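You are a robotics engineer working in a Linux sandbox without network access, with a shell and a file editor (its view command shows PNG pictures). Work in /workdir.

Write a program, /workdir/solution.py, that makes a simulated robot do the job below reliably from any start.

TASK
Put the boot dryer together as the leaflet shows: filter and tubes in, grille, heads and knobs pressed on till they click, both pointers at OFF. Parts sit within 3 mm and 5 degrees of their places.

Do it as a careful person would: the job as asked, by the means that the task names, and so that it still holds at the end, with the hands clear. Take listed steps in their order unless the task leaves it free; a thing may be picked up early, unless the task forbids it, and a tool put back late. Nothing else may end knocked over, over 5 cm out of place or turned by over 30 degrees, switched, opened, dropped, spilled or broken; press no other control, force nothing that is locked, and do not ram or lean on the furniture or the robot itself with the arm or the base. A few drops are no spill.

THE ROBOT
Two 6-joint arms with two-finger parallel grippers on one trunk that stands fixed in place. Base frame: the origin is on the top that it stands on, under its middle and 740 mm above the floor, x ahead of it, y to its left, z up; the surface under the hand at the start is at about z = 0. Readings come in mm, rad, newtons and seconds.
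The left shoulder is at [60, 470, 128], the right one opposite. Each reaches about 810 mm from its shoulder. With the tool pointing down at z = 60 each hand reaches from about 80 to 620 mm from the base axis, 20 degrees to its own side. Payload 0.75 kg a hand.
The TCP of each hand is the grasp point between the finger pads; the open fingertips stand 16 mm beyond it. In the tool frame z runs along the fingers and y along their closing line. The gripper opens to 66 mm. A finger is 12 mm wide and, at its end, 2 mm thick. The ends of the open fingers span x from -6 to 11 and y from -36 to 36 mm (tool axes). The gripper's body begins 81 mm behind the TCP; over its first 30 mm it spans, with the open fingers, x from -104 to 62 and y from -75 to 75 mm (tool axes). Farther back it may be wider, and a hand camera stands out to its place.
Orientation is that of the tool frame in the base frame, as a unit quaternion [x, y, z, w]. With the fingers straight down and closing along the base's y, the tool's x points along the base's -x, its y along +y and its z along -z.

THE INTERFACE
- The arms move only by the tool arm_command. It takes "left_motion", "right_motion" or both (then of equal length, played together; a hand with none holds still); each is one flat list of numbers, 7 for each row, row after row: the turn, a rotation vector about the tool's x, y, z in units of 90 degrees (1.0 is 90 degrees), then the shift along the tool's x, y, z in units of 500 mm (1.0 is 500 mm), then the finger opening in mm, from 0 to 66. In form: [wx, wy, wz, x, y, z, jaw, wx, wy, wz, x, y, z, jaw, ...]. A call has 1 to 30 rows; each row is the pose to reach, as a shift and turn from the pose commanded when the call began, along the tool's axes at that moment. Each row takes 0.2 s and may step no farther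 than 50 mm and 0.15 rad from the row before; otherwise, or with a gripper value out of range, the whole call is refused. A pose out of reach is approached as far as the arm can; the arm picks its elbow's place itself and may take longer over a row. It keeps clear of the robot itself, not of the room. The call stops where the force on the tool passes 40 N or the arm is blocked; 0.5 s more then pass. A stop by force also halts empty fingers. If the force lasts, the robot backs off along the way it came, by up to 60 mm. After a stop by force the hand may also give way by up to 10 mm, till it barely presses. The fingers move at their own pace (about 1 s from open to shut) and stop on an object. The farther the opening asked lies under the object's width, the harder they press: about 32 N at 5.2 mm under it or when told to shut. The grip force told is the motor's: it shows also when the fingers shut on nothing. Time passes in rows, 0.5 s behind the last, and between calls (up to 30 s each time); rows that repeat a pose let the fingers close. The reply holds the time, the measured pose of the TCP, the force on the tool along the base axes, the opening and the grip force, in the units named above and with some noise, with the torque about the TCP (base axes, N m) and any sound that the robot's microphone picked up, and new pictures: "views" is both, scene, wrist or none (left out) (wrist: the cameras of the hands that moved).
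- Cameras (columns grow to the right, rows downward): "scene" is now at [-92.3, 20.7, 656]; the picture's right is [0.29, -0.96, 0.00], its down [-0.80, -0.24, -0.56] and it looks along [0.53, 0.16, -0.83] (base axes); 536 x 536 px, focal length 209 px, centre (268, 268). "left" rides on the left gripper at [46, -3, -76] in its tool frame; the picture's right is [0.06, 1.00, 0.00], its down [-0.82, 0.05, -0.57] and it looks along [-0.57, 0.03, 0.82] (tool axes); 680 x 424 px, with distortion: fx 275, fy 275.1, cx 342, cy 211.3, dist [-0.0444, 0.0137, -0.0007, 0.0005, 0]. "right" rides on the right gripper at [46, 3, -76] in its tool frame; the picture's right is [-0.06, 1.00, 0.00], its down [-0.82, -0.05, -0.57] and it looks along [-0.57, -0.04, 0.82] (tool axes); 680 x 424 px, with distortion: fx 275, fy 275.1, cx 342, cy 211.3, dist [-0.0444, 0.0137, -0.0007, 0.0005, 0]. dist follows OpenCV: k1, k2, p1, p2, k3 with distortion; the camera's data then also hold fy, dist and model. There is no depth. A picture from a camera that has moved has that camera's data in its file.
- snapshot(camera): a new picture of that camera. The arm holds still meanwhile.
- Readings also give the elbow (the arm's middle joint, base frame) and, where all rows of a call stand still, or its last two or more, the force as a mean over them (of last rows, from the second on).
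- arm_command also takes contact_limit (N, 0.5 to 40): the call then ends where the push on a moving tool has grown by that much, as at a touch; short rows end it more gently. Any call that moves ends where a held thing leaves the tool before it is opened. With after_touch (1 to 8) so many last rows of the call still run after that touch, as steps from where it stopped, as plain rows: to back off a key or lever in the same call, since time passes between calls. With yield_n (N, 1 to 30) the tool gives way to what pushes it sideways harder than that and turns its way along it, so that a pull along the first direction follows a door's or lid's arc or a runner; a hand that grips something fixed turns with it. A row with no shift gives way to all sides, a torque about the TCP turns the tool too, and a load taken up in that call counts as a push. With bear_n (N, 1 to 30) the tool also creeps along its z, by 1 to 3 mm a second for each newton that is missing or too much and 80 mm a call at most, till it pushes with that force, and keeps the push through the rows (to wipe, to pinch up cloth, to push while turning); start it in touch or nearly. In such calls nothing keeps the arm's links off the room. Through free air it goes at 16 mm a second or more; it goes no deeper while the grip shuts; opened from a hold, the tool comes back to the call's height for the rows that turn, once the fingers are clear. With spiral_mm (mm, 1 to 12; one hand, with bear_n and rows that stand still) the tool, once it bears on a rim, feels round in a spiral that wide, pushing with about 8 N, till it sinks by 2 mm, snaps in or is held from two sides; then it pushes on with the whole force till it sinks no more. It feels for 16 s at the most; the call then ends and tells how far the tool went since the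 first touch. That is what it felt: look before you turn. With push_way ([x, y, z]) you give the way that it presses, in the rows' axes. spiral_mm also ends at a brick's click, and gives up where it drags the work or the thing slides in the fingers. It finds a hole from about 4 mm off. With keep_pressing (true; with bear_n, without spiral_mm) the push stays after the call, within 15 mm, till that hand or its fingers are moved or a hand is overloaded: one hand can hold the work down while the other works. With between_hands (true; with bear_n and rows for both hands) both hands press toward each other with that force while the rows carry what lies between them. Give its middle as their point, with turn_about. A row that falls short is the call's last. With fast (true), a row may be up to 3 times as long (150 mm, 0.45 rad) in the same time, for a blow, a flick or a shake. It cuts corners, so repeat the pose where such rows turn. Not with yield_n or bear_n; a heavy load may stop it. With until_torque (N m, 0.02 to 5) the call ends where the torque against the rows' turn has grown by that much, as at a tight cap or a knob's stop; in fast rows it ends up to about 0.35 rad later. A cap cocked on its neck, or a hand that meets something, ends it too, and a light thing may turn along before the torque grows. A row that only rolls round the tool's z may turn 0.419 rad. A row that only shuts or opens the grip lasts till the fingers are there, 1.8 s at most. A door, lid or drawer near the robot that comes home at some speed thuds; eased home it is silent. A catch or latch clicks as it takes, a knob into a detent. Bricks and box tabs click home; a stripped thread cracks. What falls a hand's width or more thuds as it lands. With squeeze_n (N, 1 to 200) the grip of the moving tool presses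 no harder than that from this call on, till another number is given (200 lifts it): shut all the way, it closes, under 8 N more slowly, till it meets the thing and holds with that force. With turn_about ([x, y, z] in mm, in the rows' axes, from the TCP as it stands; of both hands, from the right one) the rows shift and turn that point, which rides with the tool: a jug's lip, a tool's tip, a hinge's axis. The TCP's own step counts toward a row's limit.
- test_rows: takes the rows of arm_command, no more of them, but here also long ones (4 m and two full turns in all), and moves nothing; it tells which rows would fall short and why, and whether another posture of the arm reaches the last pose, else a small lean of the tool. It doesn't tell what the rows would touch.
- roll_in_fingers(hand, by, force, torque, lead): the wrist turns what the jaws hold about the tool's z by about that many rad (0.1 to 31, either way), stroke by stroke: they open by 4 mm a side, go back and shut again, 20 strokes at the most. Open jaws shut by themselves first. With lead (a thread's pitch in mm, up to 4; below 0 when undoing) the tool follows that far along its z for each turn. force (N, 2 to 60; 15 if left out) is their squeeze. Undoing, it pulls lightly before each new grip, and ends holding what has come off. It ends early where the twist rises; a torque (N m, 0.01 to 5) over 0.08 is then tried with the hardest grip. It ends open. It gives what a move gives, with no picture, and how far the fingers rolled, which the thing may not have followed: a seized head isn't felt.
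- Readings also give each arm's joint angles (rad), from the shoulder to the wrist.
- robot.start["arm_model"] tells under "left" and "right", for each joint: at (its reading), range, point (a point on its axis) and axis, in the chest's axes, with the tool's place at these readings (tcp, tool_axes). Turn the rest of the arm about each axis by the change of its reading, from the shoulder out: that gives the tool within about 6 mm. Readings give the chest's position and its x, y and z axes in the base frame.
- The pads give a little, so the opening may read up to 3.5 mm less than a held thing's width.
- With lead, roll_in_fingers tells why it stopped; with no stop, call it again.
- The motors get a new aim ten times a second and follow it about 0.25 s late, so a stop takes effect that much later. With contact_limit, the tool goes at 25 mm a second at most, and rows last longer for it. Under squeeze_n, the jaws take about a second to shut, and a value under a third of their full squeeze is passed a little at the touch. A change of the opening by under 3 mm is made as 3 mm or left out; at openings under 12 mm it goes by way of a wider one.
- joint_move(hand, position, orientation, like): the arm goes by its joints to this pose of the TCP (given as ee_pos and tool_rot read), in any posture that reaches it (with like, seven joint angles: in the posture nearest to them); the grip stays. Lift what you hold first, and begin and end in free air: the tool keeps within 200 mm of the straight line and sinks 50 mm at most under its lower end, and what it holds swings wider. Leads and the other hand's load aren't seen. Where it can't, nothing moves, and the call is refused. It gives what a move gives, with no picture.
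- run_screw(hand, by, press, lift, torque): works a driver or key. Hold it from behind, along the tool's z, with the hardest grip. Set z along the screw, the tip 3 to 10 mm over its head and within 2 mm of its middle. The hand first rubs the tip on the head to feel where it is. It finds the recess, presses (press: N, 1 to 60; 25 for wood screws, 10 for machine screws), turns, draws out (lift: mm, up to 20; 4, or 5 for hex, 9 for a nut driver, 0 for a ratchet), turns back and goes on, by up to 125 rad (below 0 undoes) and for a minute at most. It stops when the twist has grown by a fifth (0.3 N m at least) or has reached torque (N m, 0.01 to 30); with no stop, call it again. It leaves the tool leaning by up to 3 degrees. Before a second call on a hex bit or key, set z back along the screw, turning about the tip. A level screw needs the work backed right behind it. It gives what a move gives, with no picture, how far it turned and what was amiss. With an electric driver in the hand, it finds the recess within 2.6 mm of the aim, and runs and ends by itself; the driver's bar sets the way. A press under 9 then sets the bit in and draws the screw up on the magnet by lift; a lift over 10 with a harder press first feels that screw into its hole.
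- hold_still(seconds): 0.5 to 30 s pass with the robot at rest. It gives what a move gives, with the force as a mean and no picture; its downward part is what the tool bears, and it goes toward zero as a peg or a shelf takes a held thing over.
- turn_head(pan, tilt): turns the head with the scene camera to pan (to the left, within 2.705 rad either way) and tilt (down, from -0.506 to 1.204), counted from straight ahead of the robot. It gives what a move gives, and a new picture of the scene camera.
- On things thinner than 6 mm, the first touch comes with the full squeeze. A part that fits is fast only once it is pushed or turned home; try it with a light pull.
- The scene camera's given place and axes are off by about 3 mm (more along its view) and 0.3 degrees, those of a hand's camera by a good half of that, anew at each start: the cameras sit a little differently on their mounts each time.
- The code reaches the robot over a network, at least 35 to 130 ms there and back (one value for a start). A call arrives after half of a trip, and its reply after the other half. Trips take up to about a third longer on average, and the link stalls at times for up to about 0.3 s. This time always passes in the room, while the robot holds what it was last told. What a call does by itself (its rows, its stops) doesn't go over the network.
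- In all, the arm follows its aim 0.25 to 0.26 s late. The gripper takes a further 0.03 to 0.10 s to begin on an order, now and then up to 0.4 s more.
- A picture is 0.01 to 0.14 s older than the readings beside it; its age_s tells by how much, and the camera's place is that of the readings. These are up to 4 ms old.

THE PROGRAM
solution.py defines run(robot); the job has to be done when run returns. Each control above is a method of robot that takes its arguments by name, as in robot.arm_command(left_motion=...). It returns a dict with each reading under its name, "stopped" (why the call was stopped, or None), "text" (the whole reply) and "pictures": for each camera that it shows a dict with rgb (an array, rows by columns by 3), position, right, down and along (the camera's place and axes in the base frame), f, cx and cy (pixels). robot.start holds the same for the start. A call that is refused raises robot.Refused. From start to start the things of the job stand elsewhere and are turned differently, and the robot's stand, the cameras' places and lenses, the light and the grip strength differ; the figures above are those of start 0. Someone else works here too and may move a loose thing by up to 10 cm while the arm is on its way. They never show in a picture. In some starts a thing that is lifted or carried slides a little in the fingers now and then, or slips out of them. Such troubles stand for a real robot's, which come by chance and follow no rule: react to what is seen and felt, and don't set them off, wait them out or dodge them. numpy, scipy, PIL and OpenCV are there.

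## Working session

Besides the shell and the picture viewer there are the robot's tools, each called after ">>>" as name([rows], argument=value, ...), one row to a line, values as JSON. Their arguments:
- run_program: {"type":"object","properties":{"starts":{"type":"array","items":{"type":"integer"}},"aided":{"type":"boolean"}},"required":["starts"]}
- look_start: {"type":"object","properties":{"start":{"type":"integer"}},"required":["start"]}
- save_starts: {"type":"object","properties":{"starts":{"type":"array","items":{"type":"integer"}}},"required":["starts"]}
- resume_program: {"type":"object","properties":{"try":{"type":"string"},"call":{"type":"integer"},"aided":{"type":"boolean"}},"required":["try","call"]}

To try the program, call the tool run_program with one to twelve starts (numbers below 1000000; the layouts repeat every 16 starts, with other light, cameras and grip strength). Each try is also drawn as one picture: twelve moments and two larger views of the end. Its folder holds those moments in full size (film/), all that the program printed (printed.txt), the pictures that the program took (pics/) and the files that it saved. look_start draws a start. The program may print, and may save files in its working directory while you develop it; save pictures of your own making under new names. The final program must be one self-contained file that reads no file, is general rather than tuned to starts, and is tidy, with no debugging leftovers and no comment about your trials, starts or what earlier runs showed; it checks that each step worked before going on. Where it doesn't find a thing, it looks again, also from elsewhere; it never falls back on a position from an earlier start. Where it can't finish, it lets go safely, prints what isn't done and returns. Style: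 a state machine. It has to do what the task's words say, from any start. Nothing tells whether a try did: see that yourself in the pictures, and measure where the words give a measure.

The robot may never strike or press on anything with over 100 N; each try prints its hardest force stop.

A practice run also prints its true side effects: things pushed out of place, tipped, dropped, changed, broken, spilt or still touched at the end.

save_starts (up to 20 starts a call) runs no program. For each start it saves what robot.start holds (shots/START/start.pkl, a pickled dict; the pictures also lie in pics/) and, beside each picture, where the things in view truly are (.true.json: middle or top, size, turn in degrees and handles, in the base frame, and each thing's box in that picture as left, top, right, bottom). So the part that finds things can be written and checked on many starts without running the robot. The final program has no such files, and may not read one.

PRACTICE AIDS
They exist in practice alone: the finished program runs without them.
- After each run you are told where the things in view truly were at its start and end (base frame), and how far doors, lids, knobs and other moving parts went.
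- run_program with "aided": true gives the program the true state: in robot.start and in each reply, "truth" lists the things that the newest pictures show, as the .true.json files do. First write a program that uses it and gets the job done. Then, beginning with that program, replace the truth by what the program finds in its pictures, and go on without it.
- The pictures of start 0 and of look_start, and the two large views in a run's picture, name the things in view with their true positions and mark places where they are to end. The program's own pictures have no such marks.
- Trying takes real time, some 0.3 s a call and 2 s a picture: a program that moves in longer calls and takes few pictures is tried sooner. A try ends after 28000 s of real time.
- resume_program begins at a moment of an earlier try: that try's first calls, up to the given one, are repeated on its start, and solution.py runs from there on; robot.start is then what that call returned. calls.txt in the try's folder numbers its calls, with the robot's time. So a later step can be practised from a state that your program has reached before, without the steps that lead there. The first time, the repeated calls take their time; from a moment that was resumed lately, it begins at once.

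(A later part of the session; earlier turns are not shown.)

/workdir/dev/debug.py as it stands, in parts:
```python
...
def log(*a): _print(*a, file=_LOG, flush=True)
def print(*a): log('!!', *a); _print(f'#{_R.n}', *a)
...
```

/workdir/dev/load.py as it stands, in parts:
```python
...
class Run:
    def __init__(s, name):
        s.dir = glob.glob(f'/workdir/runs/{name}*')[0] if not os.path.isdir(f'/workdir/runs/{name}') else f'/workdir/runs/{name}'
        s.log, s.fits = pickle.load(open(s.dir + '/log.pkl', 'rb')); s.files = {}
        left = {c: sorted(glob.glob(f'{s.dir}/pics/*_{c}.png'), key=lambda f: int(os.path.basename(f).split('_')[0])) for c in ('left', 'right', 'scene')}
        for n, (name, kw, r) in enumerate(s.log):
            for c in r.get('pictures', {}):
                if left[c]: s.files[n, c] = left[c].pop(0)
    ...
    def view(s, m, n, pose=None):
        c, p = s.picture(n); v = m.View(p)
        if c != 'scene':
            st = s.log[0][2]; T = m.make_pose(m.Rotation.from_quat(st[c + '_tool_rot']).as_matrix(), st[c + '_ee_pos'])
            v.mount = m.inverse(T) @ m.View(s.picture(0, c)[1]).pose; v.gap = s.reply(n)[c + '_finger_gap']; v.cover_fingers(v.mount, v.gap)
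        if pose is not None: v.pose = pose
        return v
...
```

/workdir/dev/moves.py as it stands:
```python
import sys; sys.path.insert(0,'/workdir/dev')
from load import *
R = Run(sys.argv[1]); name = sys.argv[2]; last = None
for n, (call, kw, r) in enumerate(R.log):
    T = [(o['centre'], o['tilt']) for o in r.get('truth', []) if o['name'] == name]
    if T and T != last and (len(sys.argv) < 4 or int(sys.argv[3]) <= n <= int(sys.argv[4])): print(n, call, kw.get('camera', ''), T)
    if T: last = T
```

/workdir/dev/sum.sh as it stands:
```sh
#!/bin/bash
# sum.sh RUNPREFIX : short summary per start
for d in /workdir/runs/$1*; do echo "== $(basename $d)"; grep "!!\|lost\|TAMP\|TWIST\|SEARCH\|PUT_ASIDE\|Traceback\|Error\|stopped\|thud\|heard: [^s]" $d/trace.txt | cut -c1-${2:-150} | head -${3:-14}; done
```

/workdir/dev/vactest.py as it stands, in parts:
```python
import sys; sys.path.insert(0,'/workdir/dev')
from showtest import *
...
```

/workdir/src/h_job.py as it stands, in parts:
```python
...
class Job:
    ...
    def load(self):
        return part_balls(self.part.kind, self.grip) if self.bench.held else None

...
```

>>> run_program(starts=[18,20,21,24,25,26], aided=true)

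```text
start 18: the program ran to its end; ended at 786 s after 573 calls; force stops 0; side effects: none; picture: runs/014_start18/film.png
truly, at the start (base frame, mm): dryer base middle [441.0, 57.0, 44.0], turned -86.0 degrees; air filter middle [182.0, 279.0, 11.0], turned 13.0 degrees; boot tube middle [374.0, 430.0, 83.0], turned -67.0 degrees; boot tube middle [498.0, 292.0, 83.0], turned -99.0 degrees; glove tube middle [363.0, 337.0, 55.0], turned -31.0 degrees; glove tube middle [412.0, 275.0, 55.0], turned -64.0 degrees; filter grille middle [123.0, 61.0, 14.0], turned 107.0 degrees; heat knob middle [287.0, -127.0, 11.0], turned 146.0 degrees; timer knob middle [143.0, -41.0, 11.0], turned 176.0 degrees; boot head middle [287.0, 102.0, 25.0], turned -26.0 degrees; boot head middle [249.0, 402.0, 25.0], turned 57.0 degrees; glove head middle [261.0, -199.0, 23.0], turned 70.0 degrees; glove head middle [246.0, 25.0, 23.0], turned 88.0 degrees; leaflet middle [670.0, 43.0, 133.0], turned -89.0 degrees
truly, at the end (base frame, mm): dryer base middle [440.0, 57.0, 44.0], turned -86.0 degrees; boot tube middle [489.0, 1.0, 149.0], turned -162.0 degrees; boot tube middle [481.0, 121.0, 149.0], turned -112.0 degrees; glove tube middle [453.0, -66.0, 121.0], turned -151.0 degrees; glove tube middle [436.0, 181.0, 121.0], turned -53.0 degrees; filter grille middle [404.0, 55.0, 80.0], turned 141.0 degrees; heat knob middle [389.0, 122.0, 77.0], turned -87.0 degrees; timer knob middle [398.0, -14.0, 77.0], turned -86.0 degrees; boot head middle [481.0, 121.0, 240.0], turned -110.0 degrees; boot head middle [489.0, 1.0, 240.0], turned -27.0 degrees; glove head middle [453.0, -66.0, 183.0], turned -166.0 degrees; glove head middle [436.0, 181.0, 183.0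], turned 150.0 degrees
#573 The boot dryer is put together.
calls 573 cpu 47

start 20: the program ran to its end; ended at 760 s after 548 calls; force stops 0; side effects: none; picture: runs/014_start20/film.png
truly, at the start (base frame, mm): dryer base middle [432.0, 11.0, 44.0], turned -84.0 degrees; air filter middle [133.0, 246.0, 11.0], turned 25.0 degrees; boot tube middle [294.0, 461.0, 83.0], turned 109.0 degrees; boot tube middle [522.0, 313.0, 83.0], turned 80.0 degrees; glove tube middle [364.0, 336.0, 55.0], turned 16.0 degrees; glove tube middle [287.0, 258.0, 55.0], turned -5.0 degrees; filter grille middle [180.0, 57.0, 14.0], turned -147.0 degrees; heat knob middle [230.0, -156.0, 11.0], turned -29.0 degrees; timer knob middle [230.0, -260.0, 11.0], turned 176.0 degrees; boot head middle [279.0, 168.0, 25.0], turned -91.0 degrees; boot head middle [217.0, 318.0, 25.0], turned 156.0 degrees; glove head middle [49.0, -157.0, 23.0], turned -119.0 degrees; glove head middle [227.0, -31.0, 23.0], turned 169.0 degrees; leaflet middle [658.0, -47.0, 133.0], turned -89.0 degrees
truly, at the end (base frame, mm): dryer base middle [432.0, 11.0, 44.0], turned -84.0 degrees; boot tube middle [471.0, 75.0, 149.0], turned 60.0 degrees; boot tube middle [482.0, -45.0, 149.0], turned 150.0 degrees; glove tube middle [449.0, -112.0, 121.0], turned 98.0 degrees; glove tube middle [425.0, 135.0, 121.0], turned -17.0 degrees; filter grille middle [396.0, 7.0, 80.0], turned -159.0 degrees; heat knob middle [379.0, 74.0, 77.0], turned -86.0 degrees; timer knob middle [393.0, -62.0, 77.0], turned -83.0 degrees; boot head middle [482.0, -45.0, 240.0], turned -92.0 degrees; boot head middle [471.0, 75.0, 240.0], turned 56.0 degrees; glove head middle [449.0, -112.0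, 183.0], turned 155.0 degrees; glove head middle [424.0, 135.0, 183.0], turned -156.0 degrees
#548 The boot dryer is put together.
calls 548 cpu 46

start 21: the program ran to its end; ended at 789 s after 574 calls; force stops 0; side effects: none; picture: runs/014_start21/film.png
truly, at the start (base frame, mm): dryer base middle [407.0, 2.0, 44.0], turned 92.0 degrees; air filter middle [194.0, 235.0, 11.0], turned -54.0 degrees; boot tube middle [217.0, 364.0, 83.0], turned 97.0 degrees; boot tube middle [406.0, 273.0, 83.0], turned 121.0 degrees; glove tube middle [259.0, 282.0, 55.0], turned 87.0 degrees; glove tube middle [223.0, 150.0, 55.0], turned 145.0 degrees; filter grille middle [241.0, 43.0, 14.0], turned 14.0 degrees; heat knob middle [167.0, -105.0, 11.0], turned -76.0 degrees; timer knob middle [234.0, -127.0, 11.0], turned -162.0 degrees; boot head middle [144.0, -26.0, 25.0], turned -56.0 degrees; boot head middle [101.0, 256.0, 25.0], turned -42.0 degrees; glove head middle [116.0, -216.0, 23.0], turned 177.0 degrees; glove head middle [235.0, -66.0, 23.0], turned 10.0 degrees; leaflet middle [622.0, -57.0, 133.0], turned -88.0 degrees
truly, at the end (base frame, mm): dryer base middle [407.0, 2.0, 44.0], turned 92.0 degrees; boot tube middle [364.0, -60.0, 149.0], turned -148.0 degrees; boot tube middle [360.0, 60.0, 149.0], turned 82.0 degrees; glove tube middle [407.0, -122.0, 121.0], turned -20.0 degrees; glove tube middle [398.0, 126.0, 121.0], turned 166.0 degrees; filter grille middle [443.0, 3.0, 80.0], turned -6.0 degrees; heat knob middle [456.0, -64.0, 77.0], turned 93.0 degrees; timer knob middle [451.0, 72.0, 77.0], turned 91.0 degrees; boot head middle [361.0, 60.0, 241.0], turned -24.0 degrees; boot head middle [364.0, -60.0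, 240.0], turned -70.0 degrees; glove head middle [407.0, -122.0, 183.0], turned -176.0 degrees; glove head middle [398.0, 126.0, 183.0], turned 5.0 degrees
#574 The boot dryer is put together.
calls 574 cpu 50

start 24: the program ran to its end; ended at 744 s after 548 calls; force stops 0; side effects: none; picture: runs/014_start24/film.png
truly, at the start (base frame, mm): dryer base middle [372.0, 100.0, 44.0], turned -82.0 degrees; air filter middle [63.0, 226.0, 11.0], turned -128.0 degrees; boot tube middle [258.0, 341.0, 20.0], turned -145.0 degrees; boot tube middle [433.0, 339.0, 83.0], turned 18.0 degrees; glove tube middle [324.0, 438.0, 16.0], turned -67.0 degrees; glove tube middle [364.0, 355.0, 55.0], turned -80.0 degrees; filter grille middle [81.0, 70.0, 14.0], turned -91.0 degrees; heat knob middle [121.0, -49.0, 11.0], turned -71.0 degrees; timer knob middle [215.0, -61.0, 11.0], turned 21.0 degrees; boot head middle [212.0, 236.0, 25.0], turned -80.0 degrees; boot head middle [215.0, 316.0, 25.0], turned -2.0 degrees; glove head middle [215.0, -221.0, 23.0], turned -143.0 degrees; glove head middle [201.0, 136.0, 23.0], turned 172.0 degrees; leaflet middle [619.0, 99.0, 133.0], turned -92.0 degrees
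truly, at the end (base frame, mm): dryer base middle [372.0, 100.0, 44.0], turned -82.0 degrees; boot tube middle [425.0, 46.0, 149.0], turned -146.0 degrees; boot tube middle [409.0, 165.0, 149.0], turned -4.0 degrees; glove tube middle [394.0, -22.0, 121.0], turned -82.0 degrees; glove tube middle [361.0, 223.0, 121.0], turned -90.0 degrees; filter grille middle [337.0, 95.0, 80.0], turned -66.0 degrees; heat knob middle [318.0, 161.0, 77.0], turned -81.0 degrees; timer knob middle [336.0, 26.0, 77.0], turned -84.0 degrees; boot head middle [425.0, 46.0, 241.0], turned -175.0 degrees; boot head middle [409.0, 165.0, 240.0], turned -109.0 degrees; glove head middle [394.0, -22.0, 183.0], turned -33.0 degrees; glove head middle [362.0, 223.0, 184.0], turned -176.0 degrees
#548 The boot dryer is put together.
calls 548 cpu 50

start 25: the program ran to its end; ended at 796 s after 570 calls; force stops 0; side effects: none; picture: runs/014_start25/film.png
truly, at the start (base frame, mm): dryer base middle [427.0, 27.0, 44.0], turned -98.0 degrees; air filter middle [194.0, 76.0, 11.0], turned 176.0 degrees; boot tube middle [364.0, 387.0, 83.0], turned -152.0 degrees; boot tube middle [416.0, 240.0, 83.0], turned -72.0 degrees; glove tube middle [253.0, 294.0, 55.0], turned -70.0 degrees; glove tube middle [348.0, 282.0, 55.0], turned -71.0 degrees; filter grille middle [155.0, -18.0, 14.0], turned -79.0 degrees; heat knob middle [265.0, -21.0, 11.0], turned 128.0 degrees; timer knob middle [205.0, -139.0, 11.0], turned 139.0 degrees; boot head middle [142.0, 148.0, 25.0], turned -170.0 degrees; boot head middle [168.0, 289.0, 25.0], turned 115.0 degrees; glove head middle [70.0, -222.0, 23.0], turned -59.0 degrees; glove head middle [273.0, 70.0, 23.0], turned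 -12.0 degrees; leaflet middle [662.0, 65.0, 133.0], turned -92.0 degrees
truly, at the end (base frame, mm): dryer base middle [427.0, 27.0, 44.0], turned -98.0 degrees; boot tube middle [462.0, -39.0, 149.0], turned -70.0 degrees; boot tube middle [480.0, 79.0, 149.0], turned -73.0 degrees; glove tube middle [450.0, 149.0, 121.0], turned -73.0 degrees; glove tube middle [413.0, -97.0, 121.0], turned -124.0 degrees; filter grille middle [391.0, 32.0, 80.0], turned -44.0 degrees; heat knob middle [391.0, 101.0, 77.0], turned -98.0 degrees; timer knob middle [371.0, -34.0, 77.0], turned -98.0 degrees; boot head middle [463.0, -39.0, 241.0], turned 175.0 degrees; boot head middle [480.0, 79.0, 240.0], turned -127.0 degrees; glove head middle [413.0, -97.0, 183.0], turned -97.0 degrees; glove head middle [450.0, 149.0, 183.0], turned 9.0 degrees
#570 The boot dryer is put together.
calls 570 cpu 47

start 26: the program ran to its end; ended at 390 s after 290 calls; force stops 0; side effects: none; picture: runs/014_start26/film.png
truly, at the start (base frame, mm): dryer base middle [361.0, 88.0, 44.0], turned -91.0 degrees; air filter middle [44.0, 193.0, 11.0], turned 8.0 degrees; boot tube middle [287.0, 490.0, 83.0], turned 126.0 degrees; boot tube middle [431.0, 310.0, 83.0], turned 124.0 degrees; glove tube middle [333.0, 415.0, 55.0], turned -91.0 degrees; glove tube middle [206.0, 264.0, 55.0], turned -89.0 degrees; filter grille middle [195.0, 85.0, 14.0], turned -93.0 degrees; heat knob middle [185.0, -43.0, 11.0], turned -52.0 degrees; timer knob middle [277.0, -158.0, 11.0], turned -28.0 degrees; boot head middle [107.0, 108.0, 25.0], turned -142.0 degrees; boot head middle [214.0, 357.0, 25.0], turned 176.0 degrees; glove head middle [245.0, -269.0, 23.0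], turned -48.0 degrees; glove head middle [117.0, -21.0, 23.0], turned -156.0 degrees; leaflet middle [587.0, 140.0, 133.0], turned -92.0 degrees
truly, at the end (base frame, mm): dryer base middle [360.0, 90.0, 44.0], turned -91.0 degrees; air filter middle [325.0, 91.0, 77.0], turned 46.0 degrees; boot tube middle [287.0, 490.0, 83.0], turned 126.0 degrees; boot tube middle [431.0, 310.0, 83.0], turned 124.0 degrees; glove tube middle [362.0, -34.0, 121.0], turned 95.0 degrees; glove tube middle [431.0, 61.0, 81.0], turned 33.0 degrees; filter grille middle [324.0, 91.0, 80.0], turned -100.0 degrees; heat knob middle [316.0, 159.0, 77.0], turned -90.0 degrees; timer knob middle [313.0, 23.0, 77.0], turned -92.0 degrees; boot head middle [107.0, 108.0, 25.0], turned -142.0 degrees; boot head middle [214.0, 357.0, 25.0], turned 176.0 degrees; glove head middle [245.0, -269.0, 23.0], turned -48.0 degrees; glove head middle [117.0, -21.0, 23.0], turned -156.0 degrees
#283 choose: the glove tube can't be gripped
#284 choose: the glove tube can't be gripped
#285 choose: the glove tube can't be gripped
#286 choose: the glove tube can't be gripped
#287 choose: the glove tube can't be gripped
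#288 choose: the glove tube can't be gripped
#289 choose: the glove tube can't be gripped
#290 choose: the glove tube can't be gripped
#290 Not done: glove tube, boot tube, boot tube, glove head, glove head, boot head, boot head
calls 290 cpu 39
```

```bash
cd /workdir; dev/sum.sh 014 140 8 | grep -v "TAMP\|put together"; grep -n "APPROACH\|RESULT" runs/014_start26/trace.txt | tail -4 | cut -c1-160; awk '/^#2[3-9][0-9] .*APPROACH/{f=1} f' runs/014_start26/trace.txt | grep -v "settled" | head -60 | tail -36 | cut -c1-170; python3 dev/moves.py 014_start26 "glove tube" 265 290 | tail -8
```

```text
== 014_start18
== 014_start20
   lost glove tube@[367.9 344.2  55. ] lean 0 yaw 0.0
#221 t=320.0 cpu=25 SEARCH
== 014_start21
#202 t=300.6 cpu=22 TWIST
#234 t=337.6 cpu=24 TWIST
== 014_start24
#314 t=429.2 cpu=36 PUT_ASIDE
== 014_start25
== 014_start26
#200 t=271.2 cpu=23 TWIST
   lost glove tube@[368.6 215.1 121. ] lean 0 yaw 4.5
!! choose: the glove tube can't be gripped
!! choose: the glove tube can't be gripped
!! choose: the glove tube can't be gripped
!! choose: the glove tube can't be gripped
!! choose: the glove tube can't be gripped
245:#210 t=283.9 cpu=24 APPROACH left glove tube@[207.2 268.2  55. ] lean 0 yaw 0.0 tilt 10 aside=False
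278:   RESULT glove tube@[368.9 214.8 121.7] lean 0 yaw 4.5 rel [-0.1 -0.   0.7] survey turn 95.7  truth [370.0, 212.0, 121.0] yaw -84.0 tilt 0
283:#242 t=323.0 cpu=28 APPROACH left glove tube@[335.2 422.2  55. ] lean 0 yaw 0.0 tilt 20 aside=False
323:   RESULT glove tube@[363.  -32.1 121.9] lean 1 yaw -174.6 rel [-0.  -0.3  1. ] survey turn -83.3  truth [362.0, -34.0, 121.0] yaw 95.0 tilt 0
   #267 push 14 h=13.0 off [-3.6  5.8] F [ 2.4 -4.1  1.7] gap 29.3
   #268 push 6 h=7.8 off [-2.5  4.7] F [ 2.  -4.1  5. ] gap 29.3
   #269 push 1 h=4.9 off [-1.6  3.1] F [ 3.5 -6.5  2.1] gap 29.3
   #270 push 0 h=3.9 off [-1.   2.1] F [ 1.9 -5.3  2.3] gap 29.3
   #271 push 0 h=3.8 off [-0.8  1.9] F [ 2.5 -4.7  2.7] gap 29.3
   #272 push 4 h=3.8 off [-0.8  1.9] F [ 0.5 -2.7 -2.1] gap 29.3
   #273 push 7 h=3.7 off [-1.1  1.8] F [ 1.1  0.2 -1.5] gap 29.3
   #274 push 10 h=3.3 off [-0.9  2.2] F [-0.9  3.2  1. ] gap 29.3
   #275 push 14 h=3.1 off [-1.2  2.1] F [ 1.8 -1.4  5.8] gap 29.3
   #276 push 18 h=2.7 off [-1.1  2. ] F [ 3.5 -4.2 10.5] gap 29.3
#280 t=376.2 cpu=31 VERIFY
   #281 fit dryer base: m=0.86 n=121 s=0.45 d=[-2.7 -1.3  0.7] [-0.1  0.4  0.1]
   #281 fit glove tube: m=0.93 n=314 s=0.56 d=[ 0.3 -0.1  1. ] [ 0.7 -0.1 -0. ]
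   RESULT glove tube@[363.  -32.1 121.9] lean 1 yaw -174.6 rel [-0.  -0.3  1. ] survey turn -83.3  truth [362.0, -34.0, 121.0] yaw 95.0 tilt 0
#281 t=376.2 cpu=32 SURVEY
   #283 fit-scene dryer base: m=0.86 n=340 s=0.48 d=[-1.2  0.6  0. ] [ 0.  0. -0.]
   lost glove tube@[368.6 215.1 121. ] lean 0 yaw 4.5
   #283 search ['glove tube'] 1.15 
      glove tube@[497.   71.1  15.5] lean 90 yaw -57.0 r=1.25 truth [431.0, 61.0, 81.0] yaw 33.0 tilt 90
#283 t=383.1 cpu=33 CALIBRATE
#283 t=383.1 cpu=33 CHOOSE
!! choose: the glove tube can't be gripped
#283 t=383.1 cpu=33 RECOVER
#283 t=383.1 cpu=33 SURVEY
   #284 fit-scene dryer base: m=0.86 n=388 s=0.48 d=[-1.4  0.7  0. ] [-0.   0.  -0.1]
#284 t=383.1 cpu=34 CALIBRATE
#284 t=383.1 cpu=34 CHOOSE
!! choose: the glove tube can't be gripped
#284 t=383.1 cpu=34 RECOVER
#284 t=383.1 cpu=34 SURVEY
   #285 fit-scene dryer base: m=0.85 n=388 s=0.49 d=[-1.3  0.7  0. ] [-0.   0.  -0.1]
#285 t=383.1 cpu=35 CALIBRATE
#285 t=383.1 cpu=35 CHOOSE
!! choose: the glove tube can't be gripped
#285 t=383.1 cpu=35 RECOVER
#285 t=383.1 cpu=35 SURVEY
267 arm_command  [([361.0, -32.0, 133.0], 5), ([370.0, 212.0, 121.0], 0)]
268 arm_command  [([362.0, -33.0, 128.0], 5), ([370.0, 212.0, 121.0], 0)]
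269 arm_command  [([362.0, -34.0, 125.0], 4), ([370.0, 212.0, 121.0], 0)]
270 arm_command  [([362.0, -34.0, 124.0], 3), ([370.0, 212.0, 121.0], 0)]
275 arm_command  [([362.0, -34.0, 123.0], 3), ([370.0, 212.0, 121.0], 0)]
277 arm_command  [([362.0, -34.0, 124.0], 3), ([370.0, 212.0, 121.0], 0)]
278 arm_command  [([362.0, -34.0, 121.0], 0), ([430.0, 61.0, 82.0], 90)]
279 arm_command  [([362.0, -34.0, 121.0], 0), ([431.0, 61.0, 81.0], 90)]
```

```bash
cd /workdir && cat > dev/jumps.py <<'EOF'
import sys; sys.path.insert(0,'/workdir/dev')
from load import *
for d in sorted(sum([glob.glob(f'/workdir/runs/{a}*') for a in sys.argv[1:]], [])):
    try: log = pickle.load(open(d + '/log.pkl', 'rb'))[0]
    except Exception: continue
    prev = None
    for n, (call, kw, r) in enumerate(log):
        if 'truth' not in r or 'clock' not in r: continue
        if prev is not None:
            for name in {o['name'] for o in r['truth']}:
                A = [o for o in prev['truth'] if o['name'] == name]; B = [o for o in r['truth'] if o['name'] == name]
                if len(A) != len(B): continue
                for a in A:
                    if min(np.linalg.norm(np.subtract(a['centre'], b['centre'])) for b in B) < 12: continue
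                    b = max(B, key=lambda b: min(np.linalg.norm(np.subtract(x['centre'], b['centre'])) for x in A))
                    hands = [(s, np.linalg.norm(np.subtract(prev[s + '_ee_pos'], a['centre'])), np.linalg.norm(np.subtract(r[s + '_ee_pos'], a['centre'])), prev[s + '_finger_gap'], r[s + '_finger_gap']) for s in ('left', 'right')]
                    h = min(hands, key=lambda h: min(h[1:3]))
                    if h[1] < 75 and h[3] < 60 and name != 'dryer base' and not r['stopped']: continue
                    print(os.path.basename(d), n, f"t={r['clock']}", name, a['centre'], '->', b['centre'], f"tilt {b['tilt']} d={np.linalg.norm(np.subtract(a['centre'], b['centre'])[:2]):.0f} hand {h[0]} {h[1]:.0f}->{h[2]:.0f} gap {h[3]}->{h[4]}", (r['stopped'] or '')[-25:])
        prev = r
EOF
python3 dev/jumps.py 007 011 012 013 014 | cut -c1-220
```

```text
007_start12 58 t=91.3 filter grille [368.0, 99.0, 104.0] -> [367.0, 99.0, 80.0] tilt 0 d=1 hand left 12->13 gap 56.8->56.8 e is now the measured one
007_start12 85 t=127.2 heat knob [363.0, 169.0, 93.0] -> [363.0, 168.0, 77.0] tilt 0 d=1 hand left 12->8 gap 30.8->30.8 e is now the measured one
007_start12 114 t=166.2 timer knob [350.0, 33.0, 93.0] -> [351.0, 32.0, 78.0] tilt 0 d=1 hand right 13->2 gap 31.2->31.2 e is now the measured one
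007_start12 244 t=422.1 glove head [397.0, -28.0, 201.0] -> [399.0, -26.0, 186.0] tilt 4 d=3 hand right 12->5 gap 40.4->40.4 e is now the measured one
007_start12 271 t=472.6 glove head [416.0, 220.0, 200.0] -> [422.0, 214.0, 184.0] tilt 1 d=8 hand left 10->9 gap 40.4->40.4 e is now the measured one
007_start12 304 t=539.8 boot head [165.0, 367.0, 25.0] -> [152.0, 301.0, 25.0] tilt 0 d=67 hand left 263->79 gap 66.0->66.0 
012_start8 325 t=429.3 glove tube [361.0, 223.0, 121.0] -> [484.0, 247.0, 45.0] tilt 132 d=125 hand left 122->122 gap 38.6->65.5 
013_start17 12 t=34.9 leaflet [531.0, -461.0, 133.0] -> [433.0, -91.0, 133.0] tilt 0 d=383 hand right 324->486 gap 66.0->66.0 
013_start17 18 t=49.2 leaflet [433.0, -91.0, 133.0] -> [531.0, -461.0, 133.0] tilt 0 d=383 hand right 208->495 gap 66.0->66.0 
013_start17 258 t=361.9 glove tube [417.0, 341.0, 100.0] -> [346.0, 319.0, 17.0] tilt 91 d=74 hand left 26->200 gap 29.6->0.0 e is now the measured one
013_start17 469 t=637.8 leaflet [433.0, -91.0, 133.0] -> [531.0, -461.0, 133.0] tilt 0 d=383 hand right 291->497 gap 66.0->66.0 
013_start19 953 t=1254.9 heat knob [362.0, 110.0, 77.0] -> [379.0, 119.0, 77.0] tilt 0 d=19 hand left 122->129 gap 29.3->29.4 
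013_start19 953 t=1254.9 filter grille [373.0, 42.0, 80.0] -> [384.0, 50.0, 80.0] tilt 0 d=14 hand left 155->164 gap 29.3->29.4 
013_start19 953 t=1254.9 air filter [372.0, 42.0, 77.0] -> [384.0, 50.0, 77.0] tilt 0 d=14 hand left 157->166 gap 29.3->29.4 
013_start19 953 t=1254.9 dryer base [409.0, 42.0, 44.0] -> [420.0, 47.0, 44.0] tilt 0 d=12 hand left 181->185 gap 29.3->29.4 
013_start19 961 t=1262.4 heat knob [381.0, 119.0, 77.0] -> [395.0, 124.0, 77.0] tilt 0 d=15 hand left 110->137 gap 29.5->29.5 
013_start20 67 t=129.8 glove head [227.0, -31.0, 23.0] -> [165.0, -54.0, 23.0] tilt 1 d=66 hand right 594->119 gap 65.9->65.9 
013_start20 68 t=130.8 glove head [165.0, -54.0, 23.0] -> [144.0, -62.0, 23.0] tilt 0 d=22 hand right 120->120 gap 65.9->65.9 
013_start23 12 t=37.6 leaflet [531.0, -461.0, 133.0] -> [399.0, -111.0, 133.0] tilt 0 d=374 hand right 322->487 gap 66.0->66.0 
013_start23 18 t=51.6 leaflet [399.0, -111.0, 133.0] -> [531.0, -461.0, 133.0] tilt 0 d=374 hand right 177->458 gap 66.0->66.0 
013_start23 392 t=510.6 leaflet [531.0, -461.0, 133.0] -> [399.0, -111.0, 133.0] tilt 0 d=374 hand right 324->693 gap 66.0->66.0 
013_start23 431 t=556.1 leaflet [399.0, -111.0, 133.0] -> [531.0, -461.0, 133.0] tilt 0 d=374 hand right 249->471 gap 66.0->66.0 
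014_start26 278 t=373.5 glove tube [370.0, 212.0, 121.0] -> [430.0, 61.0, 82.0] tilt 90 d=162 hand left 257->257 gap 29.3->65.9 
```

```bash
cd /workdir && ls && wc -l src/*.py dev/*
```

```text
dev
pics
runs
shots
solution.py
src
start0
   155 src/a_geometry.py
   122 src/b_shapes.py
   221 src/c_vision.py
   217 src/d_finding.py
   217 src/e_arm.py
   245 src/f_plan.py
   156 src/g_bench.py
   471 src/h_job.py
    29 dev/bench.py
     5 dev/build.sh
     9 dev/clicks.py
    64 dev/debug.py
    17 dev/e1.py
    43 dev/e2.py
    60 dev/e3.py
   119 dev/e4.py
    29 dev/e5.py
     8 dev/e6.py
   106 dev/geo.py
    40 dev/geo2.py
    20 dev/jumps.py
    29 dev/kin.py
    34 dev/load.py
    24 dev/masktest.py
    18 dev/mont.py
     7 dev/moves.py
    49 dev/plantest.py
    32 dev/shapefit.py
    23 dev/showtest.py
     3 dev/sub.py
     3 dev/sum.sh
    37 dev/surveytest.py
    31 dev/trail.py
    15 dev/vactest.py
    62 dev/xlib.py
  2720 total
```

```bash
cd /workdir && cat src/a_geometry.py src/b_shapes.py
```

```text
"""Puts the boot dryer together in the leaflet's order, guided by the head camera and the two hand cameras.

Lengths are in mm and angles in rad. A pose is a 4x4 matrix; a twist is a shift followed by a rotation vector.
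"""
import itertools
import math
from dataclasses import dataclass, field

import cv2
import numpy as np
from scipy.spatial.transform import Rotation

DEG = math.pi / 180
UP = np.array([0.0, 0.0, 1.0])


# ---------------------------------------------------------------- poses

def make_pose(rotation=None, position=None):
    pose = np.eye(4)
    if rotation is not None:
        pose[:3, :3] = rotation
    if position is not None:
        pose[:3, 3] = position
    return pose


def shift(x=0.0, y=0.0, z=0.0):
    return make_pose(position=(x, y, z))


def spin(axis, angle):
    """Poses that turn about the axis 0, 1 or 2; the angle may be an array."""
    angle = np.asarray(angle, float)
    pose = np.broadcast_to(np.eye(4), angle.shape + (4, 4)).copy()
    i, j = (axis + 1) % 3, (axis + 2) % 3
    pose[..., i, i] = pose[..., j, j] = np.cos(angle)
    pose[..., j, i] = np.sin(angle)
    pose[..., i, j] = -np.sin(angle)
    return pose


inverse = np.linalg.inv


def from_twist(twist):
    return make_pose(cv2.Rodrigues(np.array(twist[3:], float))[0], twist[:3])


def to_twist(pose):
    return np.r_[pose[:3, 3], Rotation.from_matrix(pose[:3, :3]).as_rotvec()]


def apply(pose, points):
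    return np.asarray(points) @ pose[:3, :3].T + pose[:3, 3]


def moved(pose, offset):
    result = pose.copy()
    result[..., :3, 3] += offset
    return result


def blend(start, end, share):
    return start @ from_twist(to_twist(inverse(start) @ end) * share)


def unit(vectors):
    return vectors / np.maximum(np.linalg.norm(vectors, axis=-1, keepdims=True), 1e-9)


def wrap(angle):
    return (angle + math.pi) % (2 * math.pi) - math.pi


def heading(pose):
    return math.atan2(pose[1, 0], pose[0, 0])


def lean(pose):
    return math.acos(min(1.0, max(-1.0, pose[2, 2])))


def grid(*axes):
    return np.stack(np.meshgrid(*axes, indexing="ij"), -1).reshape(-1, len(axes)).astype(float)


def spread(*sigmas):
    return np.diag(np.square(sigmas))


def carried_over(covariance, frame):
    """The covariance of a twist, given in a frame, as it reads in the frame's parent."""
    adjoint = np.kron(np.eye(2), frame[:3, :3])
    adjoint[:3, 3:] = np.cross(frame[:3, 3], frame[:3, :3].T).T
    return adjoint @ covariance @ adjoint.T


# ---------------------------------------------------------------- arm kinematics

class Kinematics:
    """One six-joint arm. Every method also takes stacks of joint vectors or poses."""

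    LOW = np.array([-2.9, -1.65, 0.48, -2.3, 0.3, -2.85])
    HIGH = np.array([2.9, 1.13, 2.8, 2.3, 2.08, 2.85])

    def __init__(self, model, chest):
        points = np.array(model["point"]) + chest
        self.shoulder = points[1]
        self.sense = float(np.sign(model["axis"][0][2]))
        upper = points[3] - points[1]
        self.upper = np.linalg.norm(upper)
        self.fore = np.linalg.norm(points[5] - points[3])
        self.hand = np.linalg.norm(np.array(model["tcp"]) + chest - points[5])
        waist = self.sense * model["at"][0]
        self.crank = math.atan2(upper @ (math.cos(waist), math.sin(waist), 0), upper[2]) - model["at"][1]

    def frames(self, q):
        """The frames at the elbow, the wrist and the tool."""
        q = np.asarray(q)
        elbow = (shift(*self.shoulder) @ spin(2, self.sense * q[..., 0]) @ spin(1, q[..., 1] + self.crank)
                 @ shift(z=self.upper) @ spin(1, q[..., 2] - self.crank))
        wrist = elbow @ shift(z=self.fore) @ spin(2, self.sense * q[..., 3]) @ spin(1, q[..., 4])
        return elbow, wrist, wrist @ shift(z=self.hand) @ spin(2, self.sense * q[..., 5])

    def forward(self, q):
        return self.frames(q)[2]

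    def solve(self, pose):
        """The joint angles for a tool pose; out of reach, the elbow comes out straight."""
        reach = pose[..., :3, 3] - self.hand * pose[..., :3, 2] - self.shoulder
        cosine = ((reach ** 2).sum(-1) - self.upper ** 2 - self.fore ** 2) / (2 * self.upper * self.fore)
        bend = np.arccos(np.clip(cosine, -1, 1))
        waist = np.arctan2(reach[..., 1], reach[..., 0])
        pitch = (np.arctan2(np.hypot(reach[..., 0], reach[..., 1]), reach[..., 2])
                 - np.arctan2(self.fore * np.sin(bend), self.upper + self.fore * np.cos(bend)))
        rest = spin(1, -pitch - bend) @ spin(2, -waist) @ pose
        return np.stack([self.sense * waist, pitch - self.crank, bend + self.crank,
                         self.sense * np.arctan2(rest[..., 1, 2], rest[..., 0, 2]),
                         np.arccos(np.clip(rest[..., 2, 2], -1, 1)),
                         self.sense * np.arctan2(rest[..., 2, 1], -rest[..., 2, 0])], -1)

    def margin(self, q):
        """How far the joints are from the limits that the plans keep to."""
        return np.minimum(q - self.LOW, self.HIGH - q).min(-1)

    def gravity(self, q):
        """The relative load of the arm's weight on the shoulder, the elbow and the first two wrist joints."""
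        elbow, wrist, tool = self.frames(q)
        hand = np.cross(tool[:3, 2], -UP)
        at_elbow = np.cross(wrist[:3, 3] - elbow[:3, 3], -UP) @ elbow[:3, 1] / self.fore
        at_shoulder = np.hypot(*(wrist[:2, 3] - self.shoulder[:2])) / 400
        return np.array([at_shoulder, at_elbow, self.sense * hand @ elbow[:3, 2], hand @ wrist[:3, 1]])


# ---------------------------------------------------------------- the things of the job

@dataclass(frozen=True)
class Kind:
    """A round part. Its profile lists the corners (radius, z) of its outer wall from the bottom up.

    The grips are heights for the fingertips. A part that sinks deeper than they can follow is let go proud of its seat.
    """
    name: str
    colour: str
    profile: tuple
    grips: tuple
    bore: float = 0.0
    clicks: bool = False
    pointer: bool = False
    proud: float = 0.0

    @property
    def radius(self):
        return max(radius for radius, _ in self.profile)

    @property
    def height(self):
        return self.profile[-1][1]

    @property
    def solids(self):
        """The upright cylinders (x, y, radius, bottom, top) that fill the part."""
        return [(0.0, 0.0, min(below, above), bottom, top)
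                for (below, bottom), (above, top) in zip(self.profile, self.profile[1:]) if top > bottom]

    def edges(self, eye):
        pieces = [circle(0, 0, radius, z) for radius, z in self.profile]
        pieces += [flanks(*solid, eye) for solid in self.solids]
        if self.bore:
            pieces.append(circle(0, 0, self.bore, self.height))
        return np.vstack(pieces)


def circle(x, y, radius, z, count=64):
    """Edge samples of a level circle. A row holds a point, its tangent and the way to the brighter side, if known."""
    angle = np.linspace(0, 2 * math.pi, count, endpoint=False)
    out = np.c_[np.cos(angle), np.sin(angle), np.zeros(count)]
    return np.c_[out * radius + (x, y, z), np.cross(UP, out), np.zeros((count, 3))]


def flanks(x, y, radius, bottom, top, eye, dark=False):
    """Edge samples of the two lines that outline an upright cylinder from the eye."""
    bearing = math.atan2(eye[1] - y, eye[0] - x)
    opening = math.acos(min(1.0, radius / max(math.hypot(eye[0] - x, eye[1] - y), 1e-6)))
    heights = np.arange(bottom + 2, top - 1, 2.0 if top - bottom < 60 else 3.0) if opening > 0.5 else []
    rows = []
    for angle in (bearing - opening, bearing + opening):
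        c, s = math.cos(angle), math.sin(angle)
        rows += [(x + radius * c, y + radius * s, z, 0, 0, 1, c * dark, s * dark, 0) for z in heights]
    return np.reshape(rows, (-1, 9))


KNOB = ((16, 0), (16, 19.3), (14.8, 20.5))
FILTER = Kind("air filter", "blue", ((21, 0), (21, 20.5), (19.6, 22)), (8,), proud=6)
GRILLE = Kind("filter grille", "black", ((29, 0), (29, 27)), (7,), clicks=True)
HEAT_KNOB = Kind("heat knob", "red", KNOB, (5,), clicks=True, pointer=True)
TIMER_KNOB = Kind("timer knob", "white", KNOB, (5,), clicks=True, pointer=True)
GLOVE_TUBE = Kind("glove tube", "white",
                  ((12.8, 0), (12.8, 20.5), (15.5, 20.5), (15.5, 94.4), (11.5, 94.4), (11.5, 108.5), (10.3, 110)),
                  (50, 68), bore=9)
BOOT_TUBE = Kind("boot tube", "white",
                 ((17.3, 0), (17.3, 20.5), (20, 20.5), (20, 149.2), (16, 149.2), (16, 163.5), (14.8, 165)),
                 (100, 122), bore=13.6)
GLOVE_HEAD = Kind("glove head", "teal", ((21, 0), (21, 46)), (14,), clicks=True)
BOOT_HEAD = Kind("boot head", "orange", ((27, 0), (27, 50)), (16,), clicks=True)


class Housing:
    """The dryer's base. Its x runs to the right and its y to the back, where the pointers' OFF lies."""
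    name = "dryer base"
    LOW, HIGH = np.array([-160.0, -90.0, 0.0]), np.array([160.0, 86.0, 66.0])
    DECK = 66.0
    COLLARS = ((-60, 43, 22.5, 18.5, 88), (60, 43, 22.5, 18.5, 88), (-124, 3, 18, 14, 88), (124, 3, 18, 14, 88),
               (0, -38, 25, 22.5, 78))
    SHAFTS = [(-68, -48, 3, 66, 81), (68, -48, 3, 66, 81)]
    solids = [(x, y, outer, 66.0, top) for x, y, outer, _, top in COLLARS]

    def edges(self, eye):
        pieces = []
        for x, y, outer, inner, top in self.COLLARS:
            rim, foot, mouth = circle(x, y, outer, top, 48), circle(x, y, outer, self.DECK, 48), \
                circle(x, y, inner, top, 48)
            out = np.cross(rim[:, 3:6], UP)
            rim[:, 6:], foot[:, 6:], mouth[:, 6:] = UP, -UP, out
            near = (unit(eye - rim[:, :3]) * out).sum(1) > 0.12
            dark_inside = ((unit(eye - mouth[:, :3]) * out).sum(1) < -0.12) | (top > 80)
            pieces += [rim[near], foot[near], mouth[dark_inside], flanks(x, y, outer, self.DECK, top, eye, dark=True)]
        return np.vstack(pieces)


class Leaflet:
    """The leaflet's stand: a sheet that leans back along y from its lower edge, with props behind it."""
    name = "leaflet"
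    HALF_WIDTH, DEPTH, HEIGHT, SLANT = 210.0, 193.0, 265.0, 30 * DEG
    solids = []

    def sheet(self, across, up):
        """Points of the sheet, by their distances from its middle line and from its lower edge."""
        return np.array([(x, way * math.sin(self.SLANT), way * math.cos(self.SLANT)) for x in across for way in up])

    def distance(self, points):
        half = np.array([self.HALF_WIDTH, self.DEPTH / 2, self.HEIGHT / 2])
        before = points[..., 2] * math.sin(self.SLANT) - points[..., 1] * math.cos(self.SLANT)
        return np.maximum(before, box_distance(np.abs(points - half * (0, 1, 1)) - half))


HOUSING, LEAFLET = Housing(), Leaflet()


@dataclass(eq=False)
class Thing:
    kind: object
    pose: np.ndarray
    aimed: bool = False
```

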